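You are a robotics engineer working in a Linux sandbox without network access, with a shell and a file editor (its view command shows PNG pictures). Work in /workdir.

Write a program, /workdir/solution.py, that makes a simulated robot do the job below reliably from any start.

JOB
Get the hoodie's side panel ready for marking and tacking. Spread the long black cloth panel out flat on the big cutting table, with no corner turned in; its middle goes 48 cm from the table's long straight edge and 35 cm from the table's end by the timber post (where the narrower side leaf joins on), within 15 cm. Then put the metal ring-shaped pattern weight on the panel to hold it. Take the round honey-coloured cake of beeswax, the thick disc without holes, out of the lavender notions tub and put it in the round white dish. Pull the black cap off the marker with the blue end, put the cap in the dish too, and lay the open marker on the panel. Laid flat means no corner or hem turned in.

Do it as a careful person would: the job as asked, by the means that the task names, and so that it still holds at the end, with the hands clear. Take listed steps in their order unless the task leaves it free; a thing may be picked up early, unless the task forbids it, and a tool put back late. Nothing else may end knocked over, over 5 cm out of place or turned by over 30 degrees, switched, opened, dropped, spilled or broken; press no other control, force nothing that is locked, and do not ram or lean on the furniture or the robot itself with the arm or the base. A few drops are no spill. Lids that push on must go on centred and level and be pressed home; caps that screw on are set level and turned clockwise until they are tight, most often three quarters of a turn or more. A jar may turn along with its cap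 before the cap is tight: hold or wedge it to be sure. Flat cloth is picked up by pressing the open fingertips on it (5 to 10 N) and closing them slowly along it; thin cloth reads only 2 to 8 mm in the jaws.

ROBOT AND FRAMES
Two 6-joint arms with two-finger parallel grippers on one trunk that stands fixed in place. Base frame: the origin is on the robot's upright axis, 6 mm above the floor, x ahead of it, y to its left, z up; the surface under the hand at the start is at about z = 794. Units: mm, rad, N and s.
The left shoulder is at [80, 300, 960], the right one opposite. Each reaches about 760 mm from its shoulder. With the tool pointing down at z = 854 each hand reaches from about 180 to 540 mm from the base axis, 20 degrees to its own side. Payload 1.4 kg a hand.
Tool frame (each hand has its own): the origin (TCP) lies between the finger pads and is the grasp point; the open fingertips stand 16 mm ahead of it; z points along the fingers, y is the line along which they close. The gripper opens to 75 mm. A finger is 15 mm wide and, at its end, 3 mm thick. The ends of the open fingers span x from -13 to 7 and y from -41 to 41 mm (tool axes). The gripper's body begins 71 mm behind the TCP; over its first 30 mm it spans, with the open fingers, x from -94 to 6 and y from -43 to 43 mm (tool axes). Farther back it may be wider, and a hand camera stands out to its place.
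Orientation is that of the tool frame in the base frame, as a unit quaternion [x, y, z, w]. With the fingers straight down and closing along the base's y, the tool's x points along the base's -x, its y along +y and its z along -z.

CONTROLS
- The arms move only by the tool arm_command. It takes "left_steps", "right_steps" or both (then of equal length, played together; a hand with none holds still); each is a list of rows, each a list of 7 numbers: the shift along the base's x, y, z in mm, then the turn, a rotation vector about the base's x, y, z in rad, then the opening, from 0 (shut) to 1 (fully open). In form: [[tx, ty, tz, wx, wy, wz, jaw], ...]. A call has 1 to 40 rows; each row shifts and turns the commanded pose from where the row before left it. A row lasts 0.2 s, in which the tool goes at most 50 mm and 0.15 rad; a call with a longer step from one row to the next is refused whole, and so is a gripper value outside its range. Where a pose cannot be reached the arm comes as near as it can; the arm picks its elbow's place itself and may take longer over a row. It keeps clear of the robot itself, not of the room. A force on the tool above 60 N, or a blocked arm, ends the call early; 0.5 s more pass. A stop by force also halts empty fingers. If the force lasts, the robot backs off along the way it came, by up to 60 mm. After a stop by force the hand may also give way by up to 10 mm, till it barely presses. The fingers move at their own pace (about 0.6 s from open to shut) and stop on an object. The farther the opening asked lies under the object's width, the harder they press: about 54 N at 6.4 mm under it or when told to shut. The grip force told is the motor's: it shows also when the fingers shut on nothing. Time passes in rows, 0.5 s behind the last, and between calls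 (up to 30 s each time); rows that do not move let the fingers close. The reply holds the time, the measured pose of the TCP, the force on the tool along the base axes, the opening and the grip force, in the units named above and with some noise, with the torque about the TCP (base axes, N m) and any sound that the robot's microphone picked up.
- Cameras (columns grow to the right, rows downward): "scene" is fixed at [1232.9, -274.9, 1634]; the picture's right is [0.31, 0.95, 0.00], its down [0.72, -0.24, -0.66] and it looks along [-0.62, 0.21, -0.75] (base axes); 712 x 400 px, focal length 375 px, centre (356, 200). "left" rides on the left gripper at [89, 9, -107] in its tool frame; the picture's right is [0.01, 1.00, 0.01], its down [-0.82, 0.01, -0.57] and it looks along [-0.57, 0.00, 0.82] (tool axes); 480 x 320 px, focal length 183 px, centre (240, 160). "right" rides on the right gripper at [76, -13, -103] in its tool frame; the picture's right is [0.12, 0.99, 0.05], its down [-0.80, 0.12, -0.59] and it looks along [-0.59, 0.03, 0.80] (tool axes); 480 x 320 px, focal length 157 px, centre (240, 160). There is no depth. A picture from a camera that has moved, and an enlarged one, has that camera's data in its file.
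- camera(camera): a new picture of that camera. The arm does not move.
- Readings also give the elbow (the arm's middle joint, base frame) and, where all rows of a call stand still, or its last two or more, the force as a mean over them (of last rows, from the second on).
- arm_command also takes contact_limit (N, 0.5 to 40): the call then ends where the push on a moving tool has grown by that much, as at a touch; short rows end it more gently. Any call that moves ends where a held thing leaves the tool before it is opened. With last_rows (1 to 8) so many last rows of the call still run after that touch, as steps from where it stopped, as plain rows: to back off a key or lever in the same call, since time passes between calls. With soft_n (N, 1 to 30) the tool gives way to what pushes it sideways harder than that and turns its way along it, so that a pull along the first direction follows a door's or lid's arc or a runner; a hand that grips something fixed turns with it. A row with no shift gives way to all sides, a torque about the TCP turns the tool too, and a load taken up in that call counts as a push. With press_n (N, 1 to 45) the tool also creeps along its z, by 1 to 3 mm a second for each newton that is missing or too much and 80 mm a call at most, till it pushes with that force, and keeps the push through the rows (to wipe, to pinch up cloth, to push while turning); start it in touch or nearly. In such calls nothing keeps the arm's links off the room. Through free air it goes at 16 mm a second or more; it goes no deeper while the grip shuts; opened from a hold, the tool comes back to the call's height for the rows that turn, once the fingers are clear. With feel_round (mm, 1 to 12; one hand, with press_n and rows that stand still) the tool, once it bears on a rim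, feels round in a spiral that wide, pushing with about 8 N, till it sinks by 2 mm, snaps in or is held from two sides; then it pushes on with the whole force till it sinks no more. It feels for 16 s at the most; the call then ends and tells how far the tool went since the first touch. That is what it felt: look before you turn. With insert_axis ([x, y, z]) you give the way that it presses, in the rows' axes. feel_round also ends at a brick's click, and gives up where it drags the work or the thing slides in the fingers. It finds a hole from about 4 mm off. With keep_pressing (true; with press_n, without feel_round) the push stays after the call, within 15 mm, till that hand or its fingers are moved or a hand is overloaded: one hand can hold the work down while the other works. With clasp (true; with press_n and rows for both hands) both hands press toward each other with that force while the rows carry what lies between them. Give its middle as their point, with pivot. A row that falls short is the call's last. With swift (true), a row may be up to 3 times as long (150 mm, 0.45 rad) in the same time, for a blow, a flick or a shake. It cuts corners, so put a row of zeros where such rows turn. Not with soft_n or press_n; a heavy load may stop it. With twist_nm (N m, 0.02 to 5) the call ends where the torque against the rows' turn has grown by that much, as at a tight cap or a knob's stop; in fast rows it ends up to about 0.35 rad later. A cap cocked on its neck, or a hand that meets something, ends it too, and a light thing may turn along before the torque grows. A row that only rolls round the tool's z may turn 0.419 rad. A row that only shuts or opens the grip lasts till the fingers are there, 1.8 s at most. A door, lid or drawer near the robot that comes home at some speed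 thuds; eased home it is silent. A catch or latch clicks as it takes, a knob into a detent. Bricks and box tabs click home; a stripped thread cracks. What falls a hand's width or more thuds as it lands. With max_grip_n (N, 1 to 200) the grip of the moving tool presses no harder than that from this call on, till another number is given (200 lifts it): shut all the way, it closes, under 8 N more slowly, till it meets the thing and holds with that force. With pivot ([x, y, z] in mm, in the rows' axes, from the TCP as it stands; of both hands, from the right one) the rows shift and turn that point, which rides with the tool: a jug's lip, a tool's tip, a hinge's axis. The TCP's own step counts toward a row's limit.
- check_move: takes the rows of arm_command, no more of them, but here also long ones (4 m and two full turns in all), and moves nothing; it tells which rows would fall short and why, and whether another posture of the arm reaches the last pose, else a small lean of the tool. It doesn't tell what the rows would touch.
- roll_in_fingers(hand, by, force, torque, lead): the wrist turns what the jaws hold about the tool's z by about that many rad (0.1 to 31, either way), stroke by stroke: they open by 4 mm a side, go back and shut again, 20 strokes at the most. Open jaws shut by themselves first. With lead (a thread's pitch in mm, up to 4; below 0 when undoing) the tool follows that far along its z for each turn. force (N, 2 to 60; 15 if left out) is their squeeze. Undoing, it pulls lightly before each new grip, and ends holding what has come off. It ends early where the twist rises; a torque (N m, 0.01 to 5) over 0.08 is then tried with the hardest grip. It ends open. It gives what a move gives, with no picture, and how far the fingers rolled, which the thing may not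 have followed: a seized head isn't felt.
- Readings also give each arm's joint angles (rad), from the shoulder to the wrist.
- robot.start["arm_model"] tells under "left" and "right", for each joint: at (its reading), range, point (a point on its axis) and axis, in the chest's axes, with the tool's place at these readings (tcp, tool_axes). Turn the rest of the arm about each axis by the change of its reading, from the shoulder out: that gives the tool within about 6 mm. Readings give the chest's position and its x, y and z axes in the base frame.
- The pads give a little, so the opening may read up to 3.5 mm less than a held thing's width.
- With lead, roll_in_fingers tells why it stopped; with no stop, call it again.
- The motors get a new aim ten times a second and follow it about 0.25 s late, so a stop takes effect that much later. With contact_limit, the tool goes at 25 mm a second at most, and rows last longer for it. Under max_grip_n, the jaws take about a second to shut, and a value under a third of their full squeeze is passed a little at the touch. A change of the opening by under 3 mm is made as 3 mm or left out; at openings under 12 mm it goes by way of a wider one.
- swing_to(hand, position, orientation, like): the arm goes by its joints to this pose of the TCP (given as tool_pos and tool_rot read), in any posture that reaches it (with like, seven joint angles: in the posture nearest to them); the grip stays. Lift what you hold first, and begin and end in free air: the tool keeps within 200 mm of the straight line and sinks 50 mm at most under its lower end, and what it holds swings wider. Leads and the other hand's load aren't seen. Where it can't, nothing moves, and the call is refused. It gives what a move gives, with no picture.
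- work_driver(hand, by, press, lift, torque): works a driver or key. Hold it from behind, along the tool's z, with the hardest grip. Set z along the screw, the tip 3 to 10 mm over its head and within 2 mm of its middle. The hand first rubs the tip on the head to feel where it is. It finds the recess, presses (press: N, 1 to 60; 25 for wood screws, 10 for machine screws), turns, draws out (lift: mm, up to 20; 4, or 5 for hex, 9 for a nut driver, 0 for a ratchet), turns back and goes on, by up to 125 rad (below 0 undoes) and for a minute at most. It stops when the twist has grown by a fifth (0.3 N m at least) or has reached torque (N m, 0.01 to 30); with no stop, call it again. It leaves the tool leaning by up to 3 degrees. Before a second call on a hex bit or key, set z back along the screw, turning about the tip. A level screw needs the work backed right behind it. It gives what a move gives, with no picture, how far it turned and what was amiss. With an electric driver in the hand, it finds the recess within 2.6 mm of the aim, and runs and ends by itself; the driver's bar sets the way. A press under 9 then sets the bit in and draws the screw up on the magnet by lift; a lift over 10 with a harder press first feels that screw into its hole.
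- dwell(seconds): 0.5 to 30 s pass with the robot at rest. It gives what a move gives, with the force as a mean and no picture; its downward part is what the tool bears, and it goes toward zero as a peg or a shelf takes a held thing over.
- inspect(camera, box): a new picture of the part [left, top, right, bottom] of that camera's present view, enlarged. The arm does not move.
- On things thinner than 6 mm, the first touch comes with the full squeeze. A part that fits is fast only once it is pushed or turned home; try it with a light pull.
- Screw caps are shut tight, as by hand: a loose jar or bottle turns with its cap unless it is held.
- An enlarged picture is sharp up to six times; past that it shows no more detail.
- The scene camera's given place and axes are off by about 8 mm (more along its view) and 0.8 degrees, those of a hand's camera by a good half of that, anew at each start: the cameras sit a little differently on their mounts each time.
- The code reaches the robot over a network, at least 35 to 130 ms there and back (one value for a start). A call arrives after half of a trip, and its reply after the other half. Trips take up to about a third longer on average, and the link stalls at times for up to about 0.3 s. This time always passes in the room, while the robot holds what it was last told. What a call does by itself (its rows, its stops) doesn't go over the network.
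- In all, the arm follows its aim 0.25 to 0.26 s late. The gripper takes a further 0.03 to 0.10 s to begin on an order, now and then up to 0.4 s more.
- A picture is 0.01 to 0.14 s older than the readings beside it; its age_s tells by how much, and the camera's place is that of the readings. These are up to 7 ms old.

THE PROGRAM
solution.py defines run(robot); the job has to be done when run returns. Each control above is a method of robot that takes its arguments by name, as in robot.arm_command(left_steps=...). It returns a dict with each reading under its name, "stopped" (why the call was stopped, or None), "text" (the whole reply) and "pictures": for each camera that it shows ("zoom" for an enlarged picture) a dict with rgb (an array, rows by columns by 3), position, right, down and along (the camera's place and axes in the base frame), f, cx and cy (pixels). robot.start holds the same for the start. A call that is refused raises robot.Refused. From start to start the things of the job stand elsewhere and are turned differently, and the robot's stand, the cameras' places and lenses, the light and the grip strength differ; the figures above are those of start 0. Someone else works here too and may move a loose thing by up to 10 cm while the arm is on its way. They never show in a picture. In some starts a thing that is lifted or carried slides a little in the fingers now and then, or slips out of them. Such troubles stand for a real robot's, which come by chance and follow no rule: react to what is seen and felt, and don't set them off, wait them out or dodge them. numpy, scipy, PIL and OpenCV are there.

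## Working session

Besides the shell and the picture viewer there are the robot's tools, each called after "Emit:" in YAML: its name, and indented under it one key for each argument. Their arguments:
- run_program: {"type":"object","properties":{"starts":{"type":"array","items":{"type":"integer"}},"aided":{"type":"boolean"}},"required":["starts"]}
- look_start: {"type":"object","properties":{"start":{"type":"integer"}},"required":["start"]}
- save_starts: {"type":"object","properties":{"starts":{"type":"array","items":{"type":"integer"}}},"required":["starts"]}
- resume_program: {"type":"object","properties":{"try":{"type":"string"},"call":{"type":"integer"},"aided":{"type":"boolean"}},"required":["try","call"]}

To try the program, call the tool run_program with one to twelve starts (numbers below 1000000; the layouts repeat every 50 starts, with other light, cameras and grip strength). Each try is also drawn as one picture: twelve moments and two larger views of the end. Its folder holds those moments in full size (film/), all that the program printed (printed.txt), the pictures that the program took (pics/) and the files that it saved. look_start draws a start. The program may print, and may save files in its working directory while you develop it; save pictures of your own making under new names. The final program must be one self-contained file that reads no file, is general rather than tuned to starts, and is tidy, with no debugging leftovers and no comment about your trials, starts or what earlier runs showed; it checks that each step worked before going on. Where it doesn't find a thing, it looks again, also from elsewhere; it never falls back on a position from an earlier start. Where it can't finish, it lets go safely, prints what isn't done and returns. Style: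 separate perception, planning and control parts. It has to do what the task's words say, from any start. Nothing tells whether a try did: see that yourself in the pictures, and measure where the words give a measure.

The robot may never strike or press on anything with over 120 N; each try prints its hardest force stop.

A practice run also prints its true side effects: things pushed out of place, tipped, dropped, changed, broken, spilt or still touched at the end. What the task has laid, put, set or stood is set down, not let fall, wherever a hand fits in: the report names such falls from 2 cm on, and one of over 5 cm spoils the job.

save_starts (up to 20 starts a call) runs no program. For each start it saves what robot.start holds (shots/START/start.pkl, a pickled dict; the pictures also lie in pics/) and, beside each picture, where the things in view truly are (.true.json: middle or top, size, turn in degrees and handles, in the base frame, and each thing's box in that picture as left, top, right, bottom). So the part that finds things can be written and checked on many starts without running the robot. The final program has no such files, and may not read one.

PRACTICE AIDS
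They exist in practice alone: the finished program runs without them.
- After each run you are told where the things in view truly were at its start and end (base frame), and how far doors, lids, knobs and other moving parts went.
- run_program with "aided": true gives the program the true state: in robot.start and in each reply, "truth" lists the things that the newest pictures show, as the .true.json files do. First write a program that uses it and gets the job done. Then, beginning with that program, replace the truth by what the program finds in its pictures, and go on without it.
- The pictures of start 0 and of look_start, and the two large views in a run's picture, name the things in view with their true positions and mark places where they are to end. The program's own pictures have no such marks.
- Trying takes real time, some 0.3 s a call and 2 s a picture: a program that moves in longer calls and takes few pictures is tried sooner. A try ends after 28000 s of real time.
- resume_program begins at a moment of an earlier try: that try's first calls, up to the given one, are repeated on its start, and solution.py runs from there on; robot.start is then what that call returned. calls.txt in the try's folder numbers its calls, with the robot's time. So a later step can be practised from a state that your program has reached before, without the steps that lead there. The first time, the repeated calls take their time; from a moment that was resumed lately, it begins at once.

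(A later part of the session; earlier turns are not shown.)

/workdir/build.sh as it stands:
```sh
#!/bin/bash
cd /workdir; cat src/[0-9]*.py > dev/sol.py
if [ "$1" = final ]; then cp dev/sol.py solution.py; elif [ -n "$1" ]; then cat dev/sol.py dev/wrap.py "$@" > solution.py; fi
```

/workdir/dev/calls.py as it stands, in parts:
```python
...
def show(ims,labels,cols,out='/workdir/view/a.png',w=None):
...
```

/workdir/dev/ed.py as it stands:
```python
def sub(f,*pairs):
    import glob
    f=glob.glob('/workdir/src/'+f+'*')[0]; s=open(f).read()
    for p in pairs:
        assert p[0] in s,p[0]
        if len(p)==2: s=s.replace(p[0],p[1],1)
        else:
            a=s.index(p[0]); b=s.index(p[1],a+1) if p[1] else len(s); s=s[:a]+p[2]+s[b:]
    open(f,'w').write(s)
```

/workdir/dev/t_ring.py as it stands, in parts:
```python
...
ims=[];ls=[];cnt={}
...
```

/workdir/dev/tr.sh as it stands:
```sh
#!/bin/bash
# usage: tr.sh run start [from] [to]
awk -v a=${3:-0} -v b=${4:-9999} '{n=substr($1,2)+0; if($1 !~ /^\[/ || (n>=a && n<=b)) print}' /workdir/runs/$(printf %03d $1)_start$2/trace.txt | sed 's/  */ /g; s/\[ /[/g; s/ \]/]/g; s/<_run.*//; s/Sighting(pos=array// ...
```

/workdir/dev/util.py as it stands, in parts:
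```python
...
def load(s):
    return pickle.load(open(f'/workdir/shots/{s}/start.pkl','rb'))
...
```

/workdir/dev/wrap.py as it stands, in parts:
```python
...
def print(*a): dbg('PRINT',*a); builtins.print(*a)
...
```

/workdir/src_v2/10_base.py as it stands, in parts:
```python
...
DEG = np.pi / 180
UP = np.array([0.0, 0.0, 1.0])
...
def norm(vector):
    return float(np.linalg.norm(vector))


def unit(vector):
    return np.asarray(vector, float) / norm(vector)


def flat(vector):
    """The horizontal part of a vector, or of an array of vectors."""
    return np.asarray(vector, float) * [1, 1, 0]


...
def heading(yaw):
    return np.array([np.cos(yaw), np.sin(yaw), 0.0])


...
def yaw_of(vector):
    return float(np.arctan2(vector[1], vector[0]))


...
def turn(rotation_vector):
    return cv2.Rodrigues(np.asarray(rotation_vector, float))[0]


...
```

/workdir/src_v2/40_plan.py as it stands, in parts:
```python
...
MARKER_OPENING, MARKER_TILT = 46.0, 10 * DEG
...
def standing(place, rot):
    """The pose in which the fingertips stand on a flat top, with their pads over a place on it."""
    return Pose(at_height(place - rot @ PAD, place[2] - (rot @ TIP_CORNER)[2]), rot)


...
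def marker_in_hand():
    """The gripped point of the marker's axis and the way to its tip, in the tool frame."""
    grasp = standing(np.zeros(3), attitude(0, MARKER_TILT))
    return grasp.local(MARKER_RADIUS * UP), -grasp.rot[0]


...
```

View /workdir/runs/025_start115/film.png

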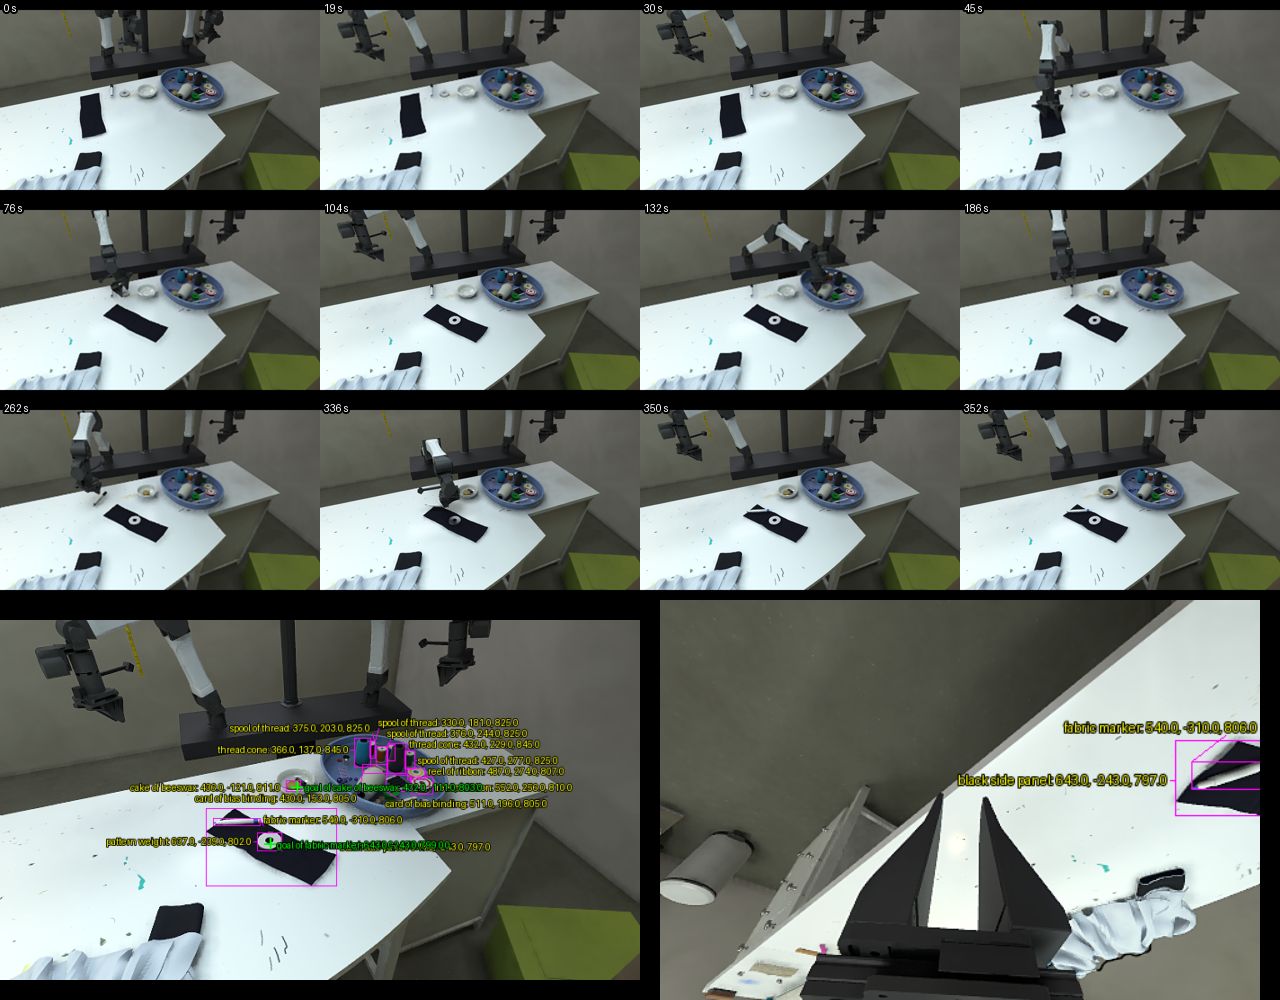

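```bash
cd /workdir && cat src/40_plan.py; sed -n '/^class Chain/,$p' src/10_base.py
```

```text
# ======================================================================================
# Planning
# ======================================================================================

TIP_CORNER = np.array([6.0, 0.0, FINGERTIP])      # where tilted fingers touch a flat top
PAD = np.array([1.0, 0.0, 12.0])                  # the part of the pads that takes low things
CAP_IN_HAND = np.array([-7.0, 0.0, 6.0])          # the cap's middle, when it is pulled off
SLIDE_OPENING, SLIDE_TILT, SLIDE_REACH = 66.0, 36 * DEG, 622.0
SLIDE_LEAD, SAFE_STRAIN = 45.0, 200.0
WAX_OPENING, WAX_TILT = 54.0, 30 * DEG
MARKER_OPENING, MARKER_TILT = 46.0, 10 * DEG
CAP_OPENING, CAP_TILT = 52.0, 45 * DEG


class Obstacle:
    """An upright convex prism around some points, grown by a radius, up to a height."""

    def __init__(self, points, radius=0.0, top=0.0):
        lie = cv2.minAreaRect(points[:, :2].astype(np.float32))[2] * DEG
        self.normals = turn(lie * UP) @ COMPASS.T
        self.support = (points @ self.normals).max(axis=0) + radius
        self.top = top

    def aside(self, points):
        """How far points lie outside its ground plan; negative inside."""
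        return (points @ self.normals - self.support).max(axis=-1)

    def gap(self, points):
        low = points[points[:, 2] < self.top + 40]
        return np.maximum(self.aside(low), low[:, 2] - self.top).min(initial=40.0)


def beyond(edge):
    """What lies off the table's edge, as an obstacle to all that should bear on the table."""
    corners = box((-500, 0), (-1000, 1000), (0,)) @ turn(yaw_of(edge.inward) * UP).T
    return Obstacle(edge.point + corners, 0, edge.point[2])


def clearance(points, obstacles):
    return min((obstacle.gap(points) for obstacle in obstacles), default=40.0)


def room_beside(points, obstacles):
    return min(obstacle.aside(points).min() for obstacle in obstacles)


def ranked(options):
    """The options of (score, option) pairs, the best first."""
    return [option for _, option in sorted(options, key=lambda pair: -pair[0])]


def best_of(options):
    return next(iter(ranked(options)), None)


def standing(place, rot):
    """The pose in which the fingertips stand on a flat top, with their pads over a place on it."""
    return Pose(at_height(place - rot @ PAD, place[2] - (rot @ TIP_CORNER)[2]), rot)


def levelled(grasp, thing):
    """A grasp, turned about a thing so that the hand truly stands as it was planned to."""
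    if thing.up is None:
        return grasp
    return Pose.putting(grasp.local(thing.pos), thing.pos, turn(np.cross(UP, thing.up)) @ grasp.rot)


def plan_route(chain, start, end, body, obstacles, table_z, pace):
    """The lowest way from one pose to another on which the body keeps clear of the obstacles."""
    options = []
    for lift in (40, 55, 75, 100, 125, 150, 175):
        up, over = (chain.within_reach(pose.raised_to(table_z + lift)) for pose in (start, end))
        if up is None or over is None:
            continue
        across = chain.swing(up, over, pace)
        swept = np.vstack([pose.carry(body) for pose in across])
        gap = min(clearance(swept, obstacles), swept[:, 2].min() - table_z)
        options.append((gap, start.line_to(up, pace) + across + over.line_to(end, pace)))
        if gap > 18:
            break
    return best_of(options)


def plan_pose(chain, poses, opening, obstacles):
    """Of (cost, pose) pairs, a cheap pose that is within reach and leaves the hand room."""
    hand = hand_points(opening)
    return best_of((min(clearance(pose.carry(hand), obstacles), 25) - cost, pose)
                   for cost, pose in poses if chain.reaches(pose, pose.shifted(20 * UP)))


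# ---- Moving the panel

def strain(spines):
    """How near a strip of cloth comes to buckling, as the length that is as hard to push ahead.

    `spines` holds, stage by stage, its middle line from the fingers out to one of its ends.
    """
    drags, levers = np.diff(spines, axis=0), (spines - spines[:, :1])[1:]
    drags /= np.linalg.norm(drags, axis=2, keepdims=True) + 1e-6
    length = norm(levers[0, -1])
    push = (drags.mean(axis=1) * levers[:, -1]).sum(axis=1)
    bend = np.cross(levers, drags)[..., 2].mean(axis=1) * length
    return (push + 2 * abs(bend) / PANEL_WIDTH).max()


def plan_slide(chain, panel, goal, ahead, obstacles):
    """Hand poses that slide the panel toward the goal without it buckling or meeting a thing.

    The fingers press on it so far `ahead` of its middle. It may be turned on the way, and its
    near end should stay within easy reach.
    """
    hand, lengthwise = hand_points(SLIDE_OPENING), heading(panel.yaw)
    outward, distance = unit(flat(goal - chain.foot)), norm(flat(goal - chain.foot))
    parts, options = np.linspace(0, 1, 21), []
    start = panel.middle + ahead * lengthwise
    shapes = [panel.outline[::8] - start,
              *(np.outer(parts, (side * panel.length / 2 - ahead) * lengthwise) for side in (1, -1))]
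    for reach, aside, twist in itertools.product(
            min(distance + ahead, SLIDE_REACH) + np.arange(-60, 21, 20), range(-60, 61, 12),
            np.arange(-30, 76, 15) * DEG):
        stretch = max(reach - SLIDE_REACH, 0)
        end = at_height(chain.foot + reach * outward + aside * np.cross(UP, outward), start[2])
        rot = attitude(yaw_of(end - chain.foot), SLIDE_TILT + stretch / 5 * DEG)
        middle = end - ahead * heading(panel.yaw + twist)
        miss = norm(flat(middle - goal))
        if miss > GOAL_TOLERANCE - 5 + ahead or not chain.reaches(standing(end, rot)):
            continue
        near_end = norm(flat(middle - panel.length / 2 * heading(panel.yaw + twist) - chain.foot))
        hand_gap = clearance(standing(end, rot).carry(hand), obstacles)
        cost = (miss / 50) ** 3 + 0.15 * max(near_end - 400, 0) + 0.2 * stretch + 2 * abs(twist)
        places = start + np.outer(parts, end - start)
        for turned_by in (0.1, 0.3, 0.6, 1.0):
            turns = np.array([turn(twist * min(1, part / turned_by) * UP) for part in parts])
            hems, *halves = (places[:, None] + shape @ turns.transpose(0, 2, 1) for shape in shapes)
            cloth_gap = room_beside(hems[1:], obstacles)
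            score = (min(cloth_gap, hand_gap + 10, 32) + 3 * min(cloth_gap - 10, 0) + turned_by
                     - 0.3 * max(*map(strain, halves), SAFE_STRAIN) - cost)
            options.append((score, zip(places, turns @ turns[-1].T @ rot)))
    ways = ([standing(*stage) for stage in stages] for stages in ranked(options))
    return next((way for way in ways if chain.reaches(*way)), None)


def plan_smoothing(chain, panel, spread):
    """Hand poses that draw out the part of the hem that falls short the most, if within reach."""
    shortfall, options = panel.shortfall(spread), []
    for outward, short, opposite in zip(COMPASS, shortfall, np.roll(shortfall, len(COMPASS) // 2)):
        reach = panel.outline @ outward
        hem = panel.outline[reach > reach.max() - 15].mean(axis=0)
        start = hem + 25 * unit(panel.middle - hem)
        rot = attitude(yaw_of(start - chain.foot), SLIDE_TILT)
        way = [standing(start + pull * outward, rot)
               for pull in np.linspace(0, short + max(opposite, 0) + 10, 8)]
        options.append((short + 0.5 * opposite, way))
    return next((way for way in ranked(options) if chain.reaches(*way)), None)


# ---- Grasps

def plan_ring_grasp(chain, ring, obstacles):
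    """A grasp across the ring, tilted as far as it takes to reach out to the panel with it."""
    foot = ring.pos - RING_HEIGHT * UP
    outward = yaw_of(foot - chain.foot)
    poses = ((4 * abs(yaw) - 30 * tilt, standing(foot, attitude(outward + yaw, tilt)))
             for yaw in np.arange(-90, 91, 10) * DEG for tilt in degrees(34, 28, 20, 10))
    return plan_pose(chain, poses, MAX_OPENING, obstacles)


def plan_wax_grasp(chain, wax, obstacles):
    """A grasp across the wax that faces its bulky neighbour, so that the fingers pass beside it."""
    foot = wax.pos - WAX_HEIGHT * UP
    outside = [obstacle for obstacle in obstacles if obstacle.aside(foot) > 0]
    if wax.axis is None or outside == obstacles:
        outward = yaw_of(foot - chain.foot)
        yaws = [(4 * abs(off), outward + off) for off in np.arange(-90, 91, 10) * DEG]
    else:
        yaws = [(30 * abs(off), yaw_of(wax.axis) + off) for off in degrees(0, 5, -5, 10, -10)]
    poses = ((cost + 30 * abs(tilt - WAX_TILT), standing(foot, attitude(yaw, tilt)))
             for cost, yaw in yaws for tilt in WAX_TILT + degrees(0, 3, 6, -8))
    return plan_pose(chain, poses, WAX_OPENING, outside)


def plan_marker_grasp(chain, marker, obstacles):
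    """The grasp for working with the marker: by its blue end, with the tip under the camera."""
    foot = marker.pos + BAND_TO_GRIP * marker.axis - BAND_HEIGHT * UP
    poses = ((100 * abs(off), standing(foot, attitude(yaw_of(-marker.axis) + off, MARKER_TILT)))
             for off in degrees(0, 10, -10))
    return plan_pose(chain, poses, MARKER_OPENING, obstacles)


def marker_in_hand():
    """The gripped point of the marker's axis and the way to its tip, in the tool frame."""
    grasp = standing(np.zeros(3), attitude(0, MARKER_TILT))
    return grasp.local(MARKER_RADIUS * UP), -grasp.rot[0]


def plan_rod_grasp(chain, foot, axis, obstacles):
    """Any grasp across a lying rod. If it is a little askew, the fingers straighten it."""
    poses = ((40 * abs(off) + 10 * tilt, standing(foot, attitude(yaw_of(way * axis) + off, tilt)))
             for way in (1, -1) for off in degrees(0, 15, -15, 30, -30) for tilt in degrees(22, 35))
    return plan_pose(chain, poses, MARKER_OPENING, obstacles)


def plan_any_marker_grasp(chain, marker, obstacles):
    middle = marker.pos + (MARKER_LENGTH / 2 - BAND_TO_END) * marker.axis
    return plan_rod_grasp(chain, middle - BAND_HEIGHT * UP, marker.axis, obstacles)


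def plan_cap_grasp(chain, cap, obstacles):
    return plan_rod_grasp(chain, cap.pos - CAP_RADIUS * UP, cap.axis, obstacles)


class Meeting:
    """How the two hands meet at the marker: one holds the barrel, the other the cap.

    The hands lie over to either side, which keeps the pull's lever on the weak wrists short,
    and high enough for them to spring apart when the cap gives.
    """
    place = np.array([390.0, -180.0, 935.0])
    level = turn(-30 * DEG * UP)
    axes = level @ turn([0, 15 * DEG, 0])
    to_tip = -axes[:, 0]
    cap = Pose.putting(CAP_IN_HAND, place, axes @ attitude(0, CAP_TILT, -52 * DEG))
    grip = place - GRIP_TO_CAP * to_tip
    barrel = Pose.putting(marker_in_hand()[0], grip, axes @ attitude(0, MARKER_TILT, 61 * DEG))
    camera_places = place + np.array([[-120, 95, 90], [-105, 55, 130], [-115, 5, 125]]) @ level.T
    looking = axes @ attitude(0, CAP_TILT - 6 * DEG, -52 * DEG)


# ---- Places to set things down

def plan_ring_spot(chain, panel, tilt, obstacles):
    """The pose that sets the ring down on the panel, as near to its middle as the arm reaches."""
    spots = [(back, panel.middle - back * heading(panel.yaw)) for back in range(0, 121, 10)]
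    poses = ((0.3 * back + 40 * more + 4 * abs(yaw),
              standing(spot, attitude(yaw_of(spot - chain.foot) + yaw, tilt + more)))
             for back, spot in spots for more in degrees(0, 3, 6) for yaw in degrees(0, 20, 40))
    return plan_pose(chain, poses, MAX_OPENING, obstacles)


def plan_wax_spot(chain, spot, tilt, obstacles):
    outward = yaw_of(spot - chain.foot)
    poses = ((4 * abs(yaw) + 60 * more, standing(spot, attitude(outward + yaw, tilt + more)))
             for yaw in np.arange(-60, 61, 10) * DEG for more in degrees(0, 4, 8))
    return plan_pose(chain, poses, WAX_OPENING, obstacles)


def plan_cap_spot(chain, dish, wax, cap, obstacles):
    """The pose that lays the cap into the dish beside the wax; `cap` is its axis in the hand."""
    hand, options = hand_points(30), []
    outward, table_z = yaw_of(dish - chain.foot), dish[2] - DISH_HEIGHT
    for side, yaw, tilt, roll in itertools.product(COMPASS[::3], np.arange(-30, 76, 15) * DEG,
                                                   np.arange(20, 46, 5) * DEG, degrees(0, -15, -30)):
        spot, rot = dish + 29 * side - 14 * UP, attitude(outward + yaw, tilt, roll)
        axis = rot @ unit(cap[-1] - cap[0])
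        score = (min(norm(flat(spot - wax)), 38) - 8 * abs(axis @ side) - 25 * abs(axis[2])
                 - 8 * abs(roll))
        options.append((score, Pose.putting(cap.mean(axis=0), spot, rot)))
    return next((pose for pose in ranked(options)
                 if chain.reaches(pose.shifted(20 * heading(outward)), pose.shifted(35 * UP))
                 and clearance(pose.carry(hand), obstacles) > 15
                 and pose.carry(CAMERA_PARTS[0])[:, 2].min() > table_z + 18), None)


def plan_marker_spot(chain, panel, obstacles):
    """The pose that lays the open marker wholly on the panel, clear of what lies there."""
    cloth, hand, options = Obstacle(panel.outline), hand_points(30), []
    stretch = BAND_TO_END + BAND_TO_GRIP - np.linspace(0, MARKER_LENGTH, 9)
    grip = marker_in_hand()[0]
    for along, across, yaw in itertools.product(range(-130, 100, 10), range(-40, 41, 10),
                                                panel.yaw + np.arange(-70, 71, 10) * DEG):
        spot = panel.middle + turn(panel.yaw * UP) @ [along, across, MARKER_RADIUS]
        points = spot + np.outer(stretch, heading(yaw))
        margin, gap = -cloth.aside(points).max(), room_beside(points, obstacles) - MARKER_RADIUS
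        if margin > -10 and gap > 5:
            options += [(min(margin, 30) + min(gap, 22) - 25 * abs(roll) - 70 * more,
                         (spot, yaw, MARKER_TILT + more, roll))
                        for roll in np.arange(-30, 31, 10) * DEG for more in degrees(0, 4, 8)]
    poses = (Pose.putting(grip, spot, attitude(*angles)) for spot, *angles in ranked(options))
    return next((pose for pose in poses if chain.reaches(pose, pose.shifted(20 * UP))
                 and clearance(pose.carry(hand), obstacles) > 6), None)


def plan_spare_spot(chain, spine, tilt, handy_for, table_z, obstacles):
    """The pose that sets a held thing down on the bare table, where it is handy for an arm.

    `spine` is the thing's middle line in the tool frame; it should end up pointing to that arm.
    """
    hand, options = hand_points(MAX_OPENING), []
    for x, y, yaw in itertools.product(range(250, 520, 30), range(-520, 40, 30),
                                       np.arange(-110, 111, 20) * DEG):
        spot = np.array([x, y, table_z])
        pose = standing(spot, attitude(yaw_of(spot - chain.foot) + yaw, tilt))
        points, to_arm = pose.carry(spine), flat(handy_for.foot - spot)
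        room = room_beside(points, obstacles)
        options.append((min(room, 75) + 0.2 * (points[-1] - points[0]) @ unit(to_arm)
                        - 0.1 * abs(norm(to_arm) - 330), pose))
    return next((pose for pose in ranked(options) if chain.reaches(pose, pose.shifted(30 * UP))
                 and clearance(pose.carry(hand), obstacles) > 10), None)
class Chain:
    """Kinematics of one arm: a yaw joint, three pitch joints, a side joint and a roll joint."""

    def __init__(self, model, chest):
        self.used = [i for i, axis in enumerate(model["axis"]) if np.any(axis)]
        self.rest, self.limits, points, axes = (np.array(model[key], float)[self.used]
                                                for key in ("at", "range", "point", "axis"))
        self.points = points + chest
        self.axes = axes / np.linalg.norm(axes, axis=1, keepdims=True)
        self.tcp = np.array(model["tcp"]) + chest
        self.tool = Rotation.from_matrix(np.transpose(model["tool_axes"])).as_matrix()
        along = (self.points[4] - self.points[5]) @ self.axes[5]
        self.wrist = self.points[5] + along * self.axes[5]
        self.foot = self.points[0]

    def links(self, joints):
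        """The joints' points and axes, the TCP and the tool's axes at these joint angles."""
        rot, shift, points, axes = np.eye(3), np.zeros(3), [], []
        for point, axis, angle in zip(self.points, self.axes, joints - self.rest):
            points.append(rot @ point + shift)
            axes.append(rot @ axis)
            rot = rot @ turn(axis * angle)
            shift = points[-1] - rot @ point
        return np.array(points), np.array(axes), rot @ self.tcp + shift, rot @ self.tool

    def pose(self, joints):
        return Pose(*self.links(joints)[2:])

    def jacobian(self, joints):
        points, axes, tcp, _ = self.links(joints)
        return np.hstack([np.cross(axes, tcp - points), axes]).T

    def clears_body(self, pose):
        hand = pose.carry(OPEN_HAND)
        return (np.linalg.norm(np.maximum(hand - BASE_PLATE, 0), axis=1).min() > 20
                and np.linalg.norm(flat(hand - self.foot), axis=1).min() > 65)

    def reaches(self, *poses):
        """Whether all these poses can be taken with some room left in every joint."""
        return all(self.solve(pose, 0.06) is not None and self.clears_body(pose) for pose in poses)

    def within_reach(self, pose):
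        """The pose itself, or the nearest reachable one toward the middle of the arm's range."""
        middle = self.foot + 330 * unit(flat(pose.pos - self.foot))
        way = Pose(at_height(middle, min(pose.pos[2], 990)), pose.rot)
        return next((p for p in [pose, *pose.line_to(way, 3)] if self.reaches(p)), None)

    def swing(self, start, end, pace):
        """Poses along the way by the joints from one pose to another; None if out of reach."""
        first, last = self.solve(start), self.solve(end)
        if first is None or last is None:
            return None
        poses = [start]
        count = int(max(norm(last - first) / 0.1, 1.2 * norm(end.pos - start.pos) / pace)) + 1
        for joints in np.linspace(first, last, count + 1)[1:]:
            poses += poses[-1].line_to(self.pose(joints), pace)
        return poses[1:]

    def strength(self, pose, direction):
        """The greatest force with which the hand can push that way from this pose."""
        give = direction @ self.jacobian(self.solve(pose))[:3] / JOINT_STIFFNESS
        return JOINT_GIVE / abs(give).max()

    def pushing(self, pose, force):
        """The pose to ask for, so that the soft joints rest in this pose under this push."""
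        joints = self.solve(pose)
        if joints is None:
            return None
        return self.pose(joints + force @ self.jacobian(joints)[:3] / JOINT_STIFFNESS)

    def solve(self, pose, margin=0.0):
        """Elbow-up joint angles for a tool pose, or None if it is out of reach."""
        pos, rot = pose
        _, shoulder, elbow, forearm_end = self.points[:4]
        yaw_axis, pitch_axis, _, _, side_axis, roll_axis = self.axes
        wrist = pos + rot @ self.tool.T @ (self.wrist - self.tcp)
        yaw = angle_about(yaw_axis, self.wrist - self.foot, wrist - self.foot)
        undo = turn(-yaw * yaw_axis)
        wrist, change = self.foot + undo @ (wrist - self.foot), undo @ rot @ self.tool.T

        side_at_rest = angle_about(side_axis, pitch_axis, roll_axis)
        spread = np.arccos(np.clip(pitch_axis @ change @ roll_axis, -1, 1))
        side = np.copysign(spread, side_at_rest) - side_at_rest
        swung = turn(side * side_axis)
        pitch = angle_about(pitch_axis, swung @ roll_axis, change @ roll_axis)
        pitched = turn(pitch * pitch_axis)
        roll = angle_about(roll_axis, side_axis, swung.T @ pitched.T @ change @ side_axis)

        span = wrist - pitched @ (self.wrist - forearm_end) - shoulder
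        upper, fore = elbow - shoulder, forearm_end - elbow
        cosine = (span @ span - upper @ upper - fore @ fore) / (2 * norm(upper) * norm(fore))
        if abs(cosine) > np.cos(5 * margin):
            return None
        bend = np.arccos(cosine) - angle_about(pitch_axis, upper, fore)
        lift = angle_about(pitch_axis, upper + turn(bend * pitch_axis) @ fore, span)
        joints = self.rest + [yaw, lift, bend, pitch - lift - bend, side, roll]
        inside = (joints > self.limits[:, 0] + margin) & (joints < self.limits[:, 1] - margin)
        return joints if inside.all() else None
```

```bash
cd /workdir/dev && cat > mk.py <<'E'
from calls import *
for d in sorted(sum([glob.glob('/workdir/runs/'+p) for p in sys.argv[1:]],[])):
    L=pickle.load(open(d+'/log.pkl','rb')); T={}; rel=None
    for i,(t,r) in enumerate(L):
        if t.startswith('open_to<set_down<put_on_panel<lay_marker'): rel=(r,T.get('fabric marker'))
        for x in r.get('truth') or []: T[x['name']]=x
    if not rel: continue
    P=T['black side panel']; C=np.array(next(v for k,v in P.items() if 'corner' in k)); ax=unit(flat(C[3]+C[2]-C[0]-C[1])); R=turn(yaw_of(ax)*UP); f=lambda p:((np.array(p)-C.mean(0))@R)[:2].round()
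    M=T['fabric marker']; e=heading(M['yaw']*DEG); r=rel[0]; H=Rotation.from_quat(r['right_tool_rot']).as_matrix(); tip=H@marker_in_hand()[1]
    print(d.split('/')[-1],'panel yaw',round(yaw_of(ax)/DEG),'reach',round(norm(flat(C.mean(0))-[60,-300,0])),'ring',f(T['pattern weight']['centre']),'marker',f(M['centre']),'tcp',f(r['right_tool_pos']),'hand yaw',round(yaw_of(-tip)/DEG),'roll',round(np.arcsin(H[2,1])/DEG),'pitch',round(np.arcsin(tip[2])/DEG),'before',f(rel[1]['centre']),{k:v for k,v in M.items() if k not in('name','centre','box','size')} if d.endswith('102') else M['yaw'])
E
python3 mk.py '025*'
```

```text
025_start102 panel yaw -139 reach 569 ring [-4. -8.] marker [83. -1.] tcp [58. 14.] hand yaw 11 roll -1 pitch -5 before [86. -3.] {'yaw': -79.0, 'tilt': 90, 'foot_top_z': [797.0, 817.0]}
025_start103 panel yaw -136 reach 592 ring [ 8. -1.] marker [113.  -9.] tcp [ 85. -30.] hand yaw 84 roll 0 pitch 0 before [113.  -8.] -7.0
025_start114 panel yaw -153 reach 583 ring [6. 2.] marker [112.   1.] tcp [86. 21.] hand yaw -15 roll 0 pitch -1 before [112.   1.] -103.0
025_start115 panel yaw -140 reach 583 ring [ 1. -4.] marker [121. -12.] tcp [ 76. -16.] hand yaw 80 roll 0 pitch 0 before [120. -12.] -14.0
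025_start116 panel yaw -133 reach 614 ring [7. 2.] marker [105.  -7.] tcp [ 71. -26.] hand yaw 77 roll -11 pitch 0 before [104.  -9.] -14.0
025_start118 panel yaw -141 reach 621 ring [ 4. -8.] marker [108.  -9.] tcp [ 77. -29.] hand yaw 80 roll -11 pitch 0 before [108.  -8.] -12.0
025_start120 panel yaw -140 reach 578 ring [8. 3.] marker [106.  -6.] tcp [ 74. -24.] hand yaw 70 roll 0 pitch 0 before [106.  -7.] -18.0
025_start121 panel yaw -154 reach 606 ring [-12.  13.] marker [72. 10.] tcp [ 47. -14.] hand yaw 56 roll -20 pitch -1 before [71. 10.] -32.0
025_start122 panel yaw -168 reach 587 ring [12. 13.] marker [111.   5.] tcp [ 78. -16.] hand yaw 41 roll 0 pitch 0 before [111.   5.] -48.0
025_start123 panel yaw -131 reach 607 ring [9. 5.] marker [106.  -6.] tcp [ 73. -22.] hand yaw 78 roll -11 pitch 0 before [104.  -6.] -13.0
```

```bash
cd /workdir && python3 - <<'E'
import sys; sys.path.insert(0,'dev')
from ed import sub
sub('40',('''    """The pose that sets the ring down on the panel, as''','''              standing(spot''','''    """The pose that sets the ring down just past the panel's middle, leaving the marker room."""
    spots = [(back, panel.middle + (30 - back) * heading(panel.yaw)) for back in range(0, 151, 10)]
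    poses = ((0.15 * back + 40 * more + 4 * abs(yaw),
'''),
('''            options += [(min(margin, 30) + min(gap, 22) - 25''','''                        for roll in''','''            score = min(margin, 25) + min(gap, 18) - 0.2 * norm(points.mean(axis=0) - panel.middle)
            options += [(score - 25 * abs(roll) - 70 * more, (spot, yaw, MARKER_TILT + more, roll))
'''))
E
./build.sh; cat dev/t_held.py dev/inhand.py; grep -n "held cap\|PRINT\|grip<" runs/025_start115/trace.txt | cut -c1-120 | awk 'NR<60'
```

```text
from calls import *
import re,time
ims=[];ls=[]
for pat in sys.argv[1:]:
  for d in sorted(glob.glob('/workdir/runs/'+pat)):
    L=pickle.load(open(d+'/log.pkl','rb'))
    sh=np.array(re.findall(r'find_camera_shift \[(.*)\]',open(d+'/trace.txt').read())[0].split(),float)
    P=lambda r,h='left':Pose(np.array(r[h+'_tool_pos']),Rotation.from_quat(r[h+'_tool_rot']).as_matrix())
    views=[];T={}
    for i,(tag,r) in enumerate(L):
        T.update({t['name']:t for t in r.get('truth') or []})
        if tag.startswith('hand_view<grip_cap') and 'left' in r['pictures']:
            v=View.of(r['pictures']['left']); p=P(L[i-1][1]); v.origin+=p.rot@sh; v.hide([p.carry(x) for x in hand_parts(52)],3); views.append(v)
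        if len(views)<3: continue
        sc=[]; sol.dbg=lambda *a: sc.append(a[1]); A=np.arange(-42,43,6); hinge=Meeting.barrel.rot[:,1]
        t=time.time(); c=find_held_cap(views,Meeting.grip,[turn(a*DEG*hinge)@Meeting.to_tip for a in A]); t=time.time()-t
        ta=angle_about(hinge,Meeting.to_tip,unit(np.array(T['marker cap']['centre'])-T['fabric marker']['centre']))/DEG if T else 0
        l=d.split('/')[-1].replace('_start','/')
        print(l,f'{t:.1f}s true {ta:.0f} found',A[np.argmax(sc)],c and c.pos-GRIP_TO_CAP*c.axis-Meeting.grip,' '.join(f'{100*x:.0f}' for x in sc))
        c=c or Sighting(Meeting.place,Meeting.to_tip)
        for v in views:
            im=cv2.resize(v.rgb,None,fx=2,fy=2,interpolation=cv2.INTER_CUBIC)
            ac=unit(np.cross(c.axis,UP)); rim=8*COMPASS[:,:2]@[ac,np.cross(c.axis,ac)]
            for ee in ((-1,1),(-1,-3.6)):
                pts=np.vstack([c.pos+rim+e*19*c.axis for e in ee])
                cv2.polylines(im,[cv2.convexHull((v.project(pts)*2+.5).astype(np.int32))],True,(0,255,0),1)
            im=cv2.copyMakeBorder(im,200,200,200,200,0); u,w=(v.project(c.pos)*2+200).astype(int); ims.append(im[w-70:w+80,u-70:u+70]); ls.append(l)
        views=[]
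show(ims[:45],ls,9)
"""usage: inhand.py run [start]: marker axis & centre in right tool frame over time (truth vs reading)"""
import sys,pickle,glob,numpy as np
from scipy.spatial.transform import Rotation as R
np.set_printoptions(precision=0,suppress=True,linewidth=200)
for d in sorted(glob.glob(f'/workdir/runs/{int(sys.argv[1]):03d}_start{sys.argv[2] if len(sys.argv)>2 else "*"}')):
    L=pickle.load(open(d+'/log.pkl','rb')); out=[];last=None
    for i,(tag,r) in enumerate(L):
        T={x['name']:x for x in r.get('truth') or []}
        if 'right_opening' in r and 11<r['right_opening']<16 and 'fabric marker' in T:
            M=R.from_quat(r['right_tool_rot']).as_matrix(); c=(np.array(T['fabric marker']['centre'])-r['right_tool_pos'])@M
            a=None
            if 'marker cap' in T:
                ax=(np.array(T['marker cap']['centre'])-T['fabric marker']['centre'])@M
                if np.linalg.norm(ax)<60: a=round(np.degrees(np.arctan2(ax[2],ax[0]))-10)
            if len(sys.argv)>2: print(i,tag[:40],c,a,T['fabric marker']['tilt'],r['right_opening'],r['right_grasp_force'])
            elif last is None or np.linalg.norm(c-last)>9: out.append(f"{i}{tag.split('<')[0][:4]}/{tag.split('<')[1][:5]}{c}{a}".replace(' ','').replace('.',','));last=c
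    print(d.split('start')[1],*out)
58:[55] t=82 r n=4 [ 394.4 -249.2  822.7] lag [ 4.2 -0.8  9. ] [ 0.4 -1.1 -0.1] F [-2.2  0.3  4.5] T [-1.1  1.2 -0.4] o 
123:[115] t=158 r n=4 [490.4  63.7 830.3] lag [ 4.5  3.4 22.5] [ 1.  -1.5 -0. ] F [-0.1  0.9  5.8] T [-2.   1.3 -0.3] o 
157:[149] t=197 r n=4 [ 375.5 -330.3  813.6] lag [ 5.6  0.7 10.5] [-0.4 -0.4  0.4] F [ 1.7 -0.7  5.2] T [-0.5  1.2  0. ]
166:[160] held cap 0.38 [ 13.5 -30.    9. ]
167:[160] held cap 0.41 [  4.5 -22.5  19.5]
168:[160] held cap 0.49 [  7.5 -18.   15. ]
169:[160] held cap 0.5 [ 12.  -13.5   9. ]
170:[160] held cap 0.51 [ 21.  -13.5  -1.5]
171:[160] held cap 0.45 [10.5  3.  18. ]
172:[160] held cap 0.41 [15.  9. 18.]
173:[160] held cap 0.39 [ 33.  -18.   -7.5]
174:[160] held cap 0.42 [ 33. -12. -12.]
175:[160] held cap 0.36 [ 28.5  -3.  -13.5]
176:[160] held cap 0.29 [ 30.  -12.    4.5]
177:[160] held cap 0.33 [ 31.5 -12.    1.5]
178:[160] held cap 0.38 [33.  -7.5 -3. ]
190:[172] t=229 l n=4 [ 332.6 -214.7  925.9] lag [-1.7 -4.4  8.2] [-0.8 -1.9 -0.2] F [-2.5  0.8  1.6] T [-0.4 -1.3  0.2]
191:[173] t=230 l n=1 [ 332.1 -214.8  926.9] lag [-2.2 -4.5  9.2] [-1.2 -1.4 -0.4] F [-1.4  1.3  1.3] T [ 0.5 -1.4 -0.5]
192:[173] PRINT pulling the cap off: the fingers shut to 0 mm, which is not the cap
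222:[205] t=272 r n=4 [ 430.1 -433.3  814.3] lag [3.6 0.4 9.2] [ 0.2 -0.7  0.3] F [ 1.8 -0.3  3. ] T [0.5 1.5 0.2] o 14.
231:[216] held cap 0.41 [ 10.5 -28.5   7.5]
232:[216] held cap 0.43 [  9.  -22.5   9. ]
233:[216] held cap 0.49 [  7.5 -16.5  10.5]
234:[216] held cap 0.51 [ 10.5 -12.    6. ]
235:[216] held cap 0.5 [ 9.  -7.5  6. ]
236:[216] held cap 0.49 [ 7.5  4.5 19.5]
237:[216] held cap 0.44 [10.5 10.5 13.5]
238:[216] held cap 0.41 [ 33.  -21.  -10.5]
239:[216] held cap 0.42 [ 30.  -10.5 -12. ]
240:[216] held cap 0.37 [ 24.  -3. -15.]
241:[216] held cap 0.34 [ 24.    3.  -16.5]
242:[216] held cap 0.36 [ 28.5 -12.    1.5]
243:[216] held cap 0.39 [28.5 -7.5 -1.5]
255:[228] t=301 l n=4 [ 394.7 -185.5  938.8] lag [  7.2  19.6 -15.5] [4.3 1.4 2.9] F [-3.1  6.7  0.7] T [1.  1.3 1. ] o 
```

```bash
cd /workdir/dev && grep "camera_shift" ../runs/025_start115/trace.txt; python3 inhand.py 25 | grep -E "^115|^118"; python3 - <<'E'
from calls import *
L=pickle.load(open('../runs/025_start115/log.pkl','rb')); ims=[];ls=[]
for i,(t,r) in enumerate(L):
    if t.startswith('hand_view<grip_cap'): ims.append(r['pictures']['left']['rgb']); ls.append(str(i))
show(ims,ls,3)
E
```

```text
[10] find_camera_shift [-2.2 -2.2  6.4]
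[13] find_camera_shift [-1.5 -2.8  3.3]
115 78open/make_[330,-227,-110,]None 80line/move[323,-221,-129,]None 84line/sink[321,-226,-139,]None 88line/shove[318,-243,-131,]None 89line/shove[318,-254,-127,]None 90line/shove[318,-244,-136,]None 91line/shove[319,-237,-142,]None 93line/shove[319,-223,-146,]None 95lift/make_[326,-217,-139,]None 96line/move[333,-220,-123,]None 149grip/take[36,6,3,]-19 152trav/pull_[27,5,13,]-16 166line/move[29,2,21,]-5 173open/grip[25,5,13,]-14 179trav/put_a[38,12,11,]-11 205grip/take[44,13,4,]-20 208trav/pull_[31,6,11,]-16 231trav/park[43,18,0,]None 246trav/put_o[39,26,4,]None
118 105open/make_[193,-339,-33,]None 106line/move[233,-315,-73,]None 107line/move[231,-311,-88,]None 110line/sink[227,-312,-101,]None 113line/shove[226,-331,-94,]None 115line/shove[227,-340,-93,]None 116line/shove[224,-332,-109,]None 117line/shove[226,-321,-111,]None 119lift/make_[226,-312,-105,]None 120line/move[241,-315,-88,]None 172grip/take[32,2,3,]-20
```

View /workdir/view/a.png

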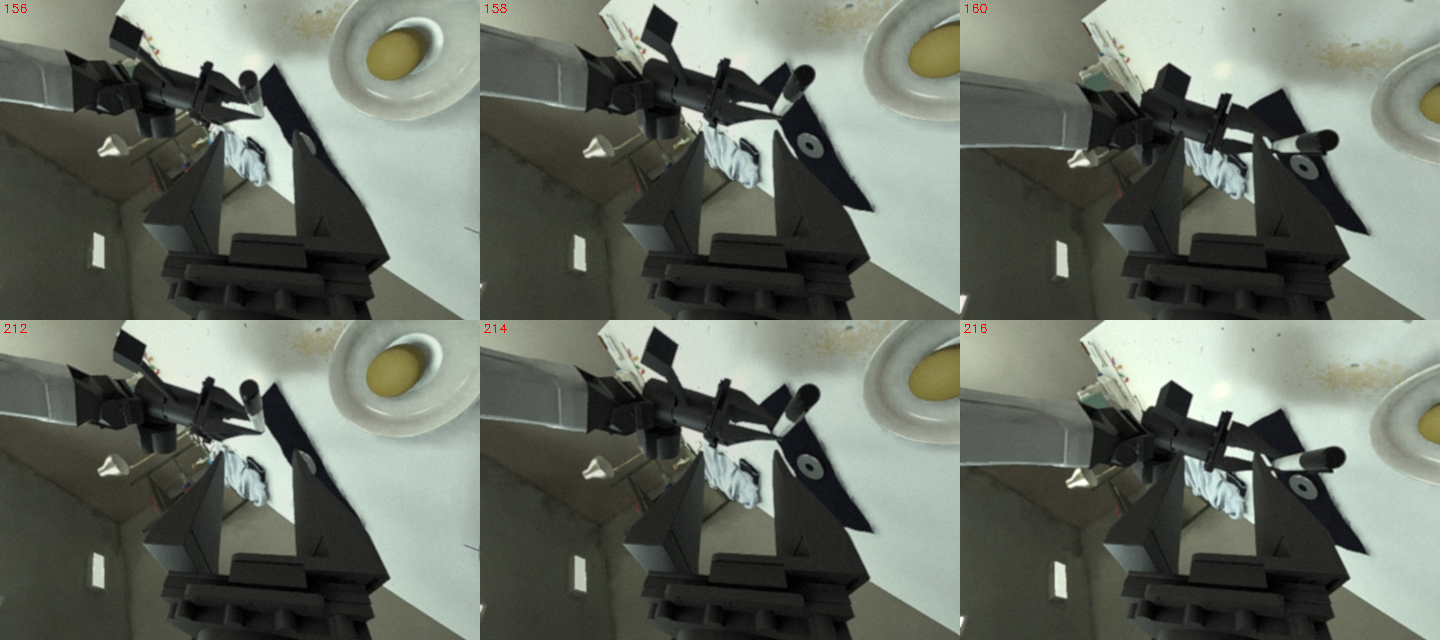

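```bash
cd /workdir/dev && python3 t_held.py 025_start115 025_start116 025_start103 | cut -c1-200; W=120 ./tr.sh 25 115 153 173 | grep -v "held cap"
```

```text
025/115 1.6s true -3 found -12 [ 21.  -13.5  -1.5] 39 38 42 49 50 51 45 41 39 42 36 29 34 38 39
025/115 1.5s true -4 found -18 [ 10.5 -12.    6. ] 40 41 43 49 51 50 49 44 41 42 37 33 36 39 39
025/116 1.6s true -0 found 0 [ 6. -3.  3.] 16 18 18 24 28 49 76 77 46 50 47 34 27 34 43
025/103 1.4s true -0 found 0 [ 4.5  1.5 -1.5] 21 23 25 26 28 35 65 95 77 66 50 33 32 42 48
[153] t=204 r n=1 [462. -230.9 918.] lag [1.8 1. 1.6] [-0.7 -0.5 0.4] o 14.0 line<move<settle<pull_cap<attempt
[154] t=209 l n=22 [395.9 -58.3 979.8] lag [0.6 1.9 0.2] [0.3 -0.5 0.] o 51.8 travel<grip_cap<pull_cap<attempt
[155] t=210 l n=4 [424.6 -120.9 983.3] lag [-0.1 1.1 3.8] [-0.4 -0.7 -0.1] o 51.8 line<move<grip_cap<pull_cap<attempt
[157] t=212 l n=3 [418.9 -160.3 1020.5] lag [0.6 3.1 4.7] [-0.7 -0.5 -0.2] o 51.8 line<move<grip_cap<pull_cap<attempt
[159] t=213 l n=3 [384.9 -201.2 1015.1] lag [0.9 2.5 5.2] [-0.7 -0.4 -0.5] o 51.8 line<move<grip_cap<pull_cap<attempt
[161] t=216 l n=4 [419.2 -165.7 986.] lag [-8.7 -11.5 7.] [-2. 0.6 -1.8] o 51.8 line<move<grip_cap<pull_cap<attempt
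[162] t=217 l n=4 [423. -164.8 973.8] lag [-14.5 -24.7 31.7] [-6. -0.8 -3.8] o 51.5 line<move<grip_cap<pull_cap<attempt
[163] t=218 l n=5 [427. -173.1 956.7] lag [1.8 -22.5 62.1] [-9.3 -4.9 -3.1] o 51.5 line<move<settle<grip_cap<pull_cap<at
[164] t=220 l n=3 [425.9 -177.7 939.5] lag [17.1 -25. 75.3] [-11.3 -7.1 -1.7] o 51.5 line<move<settle<grip_cap<pull_cap<
[165] t=221 l n=2 [422.8 -179. 933.5] lag [29.2 -28.7 82.5] [-12.1 -8.8 -0.3] o 51.5 line<move<settle<grip_cap<pull_cap<
[166] t=222 l n=2 [419.2 -175.9 922.6] lag [37.8 -29.4 78.9] [-12.1 -10.3 0.7] o 51.5 line<move<settle<grip_cap<pull_cap
[167] t=222 l n=1 [420.8 -170.1 912.6] lag [39.4 -23.6 68.9] [-10. -10. 1.5] o 25.9 open_to<grip_cap<pull_cap<attempt
[168] t=224 l n=3 [415.9 -171.4 914.7] lag [52.4 -5.5 48.1] [-7. -9.8 4.] o 26.3 line<move<settle<grip_cap<pull_cap<atte
[169] t=225 l n=3 [411.9 -175.1 918.7] lag [61.3 8.9 31.3] [-3.4 -9.7 6.4] o 26.6 line<move<settle<grip_cap<pull_cap<att
[170] t=226 l n=2 [410.2 -177.6 921.9] lag [68.6 20.8 17.8] [-0.2 -9.5 8.7] o 26.6 line<move<settle<grip_cap<pull_cap<at
[171] t=227 l n=2 [408.4 -182.2 925.3] lag [74.1 28.1 7.6] [2.3 -9.7 10.6] o 26.6 line<move<settle<grip_cap<pull_cap<att
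[172] t=229 l n=4 [332.6 -214.7 925.9] lag [-1.7 -4.4 8.2] [-0.8 -1.9 -0.2] o 0.0 grip<grip_cap<pull_cap<attempt
[173] t=230 l n=1 [332.1 -214.8 926.9] lag [-2.2 -4.5 9.2] [-1.2 -1.4 -0.4] o 11.9 open_to<grip<grip_cap<pull_cap<attemp
[173] PRINT pulling the cap off: the fingers shut to 0 mm, which is not the cap
```

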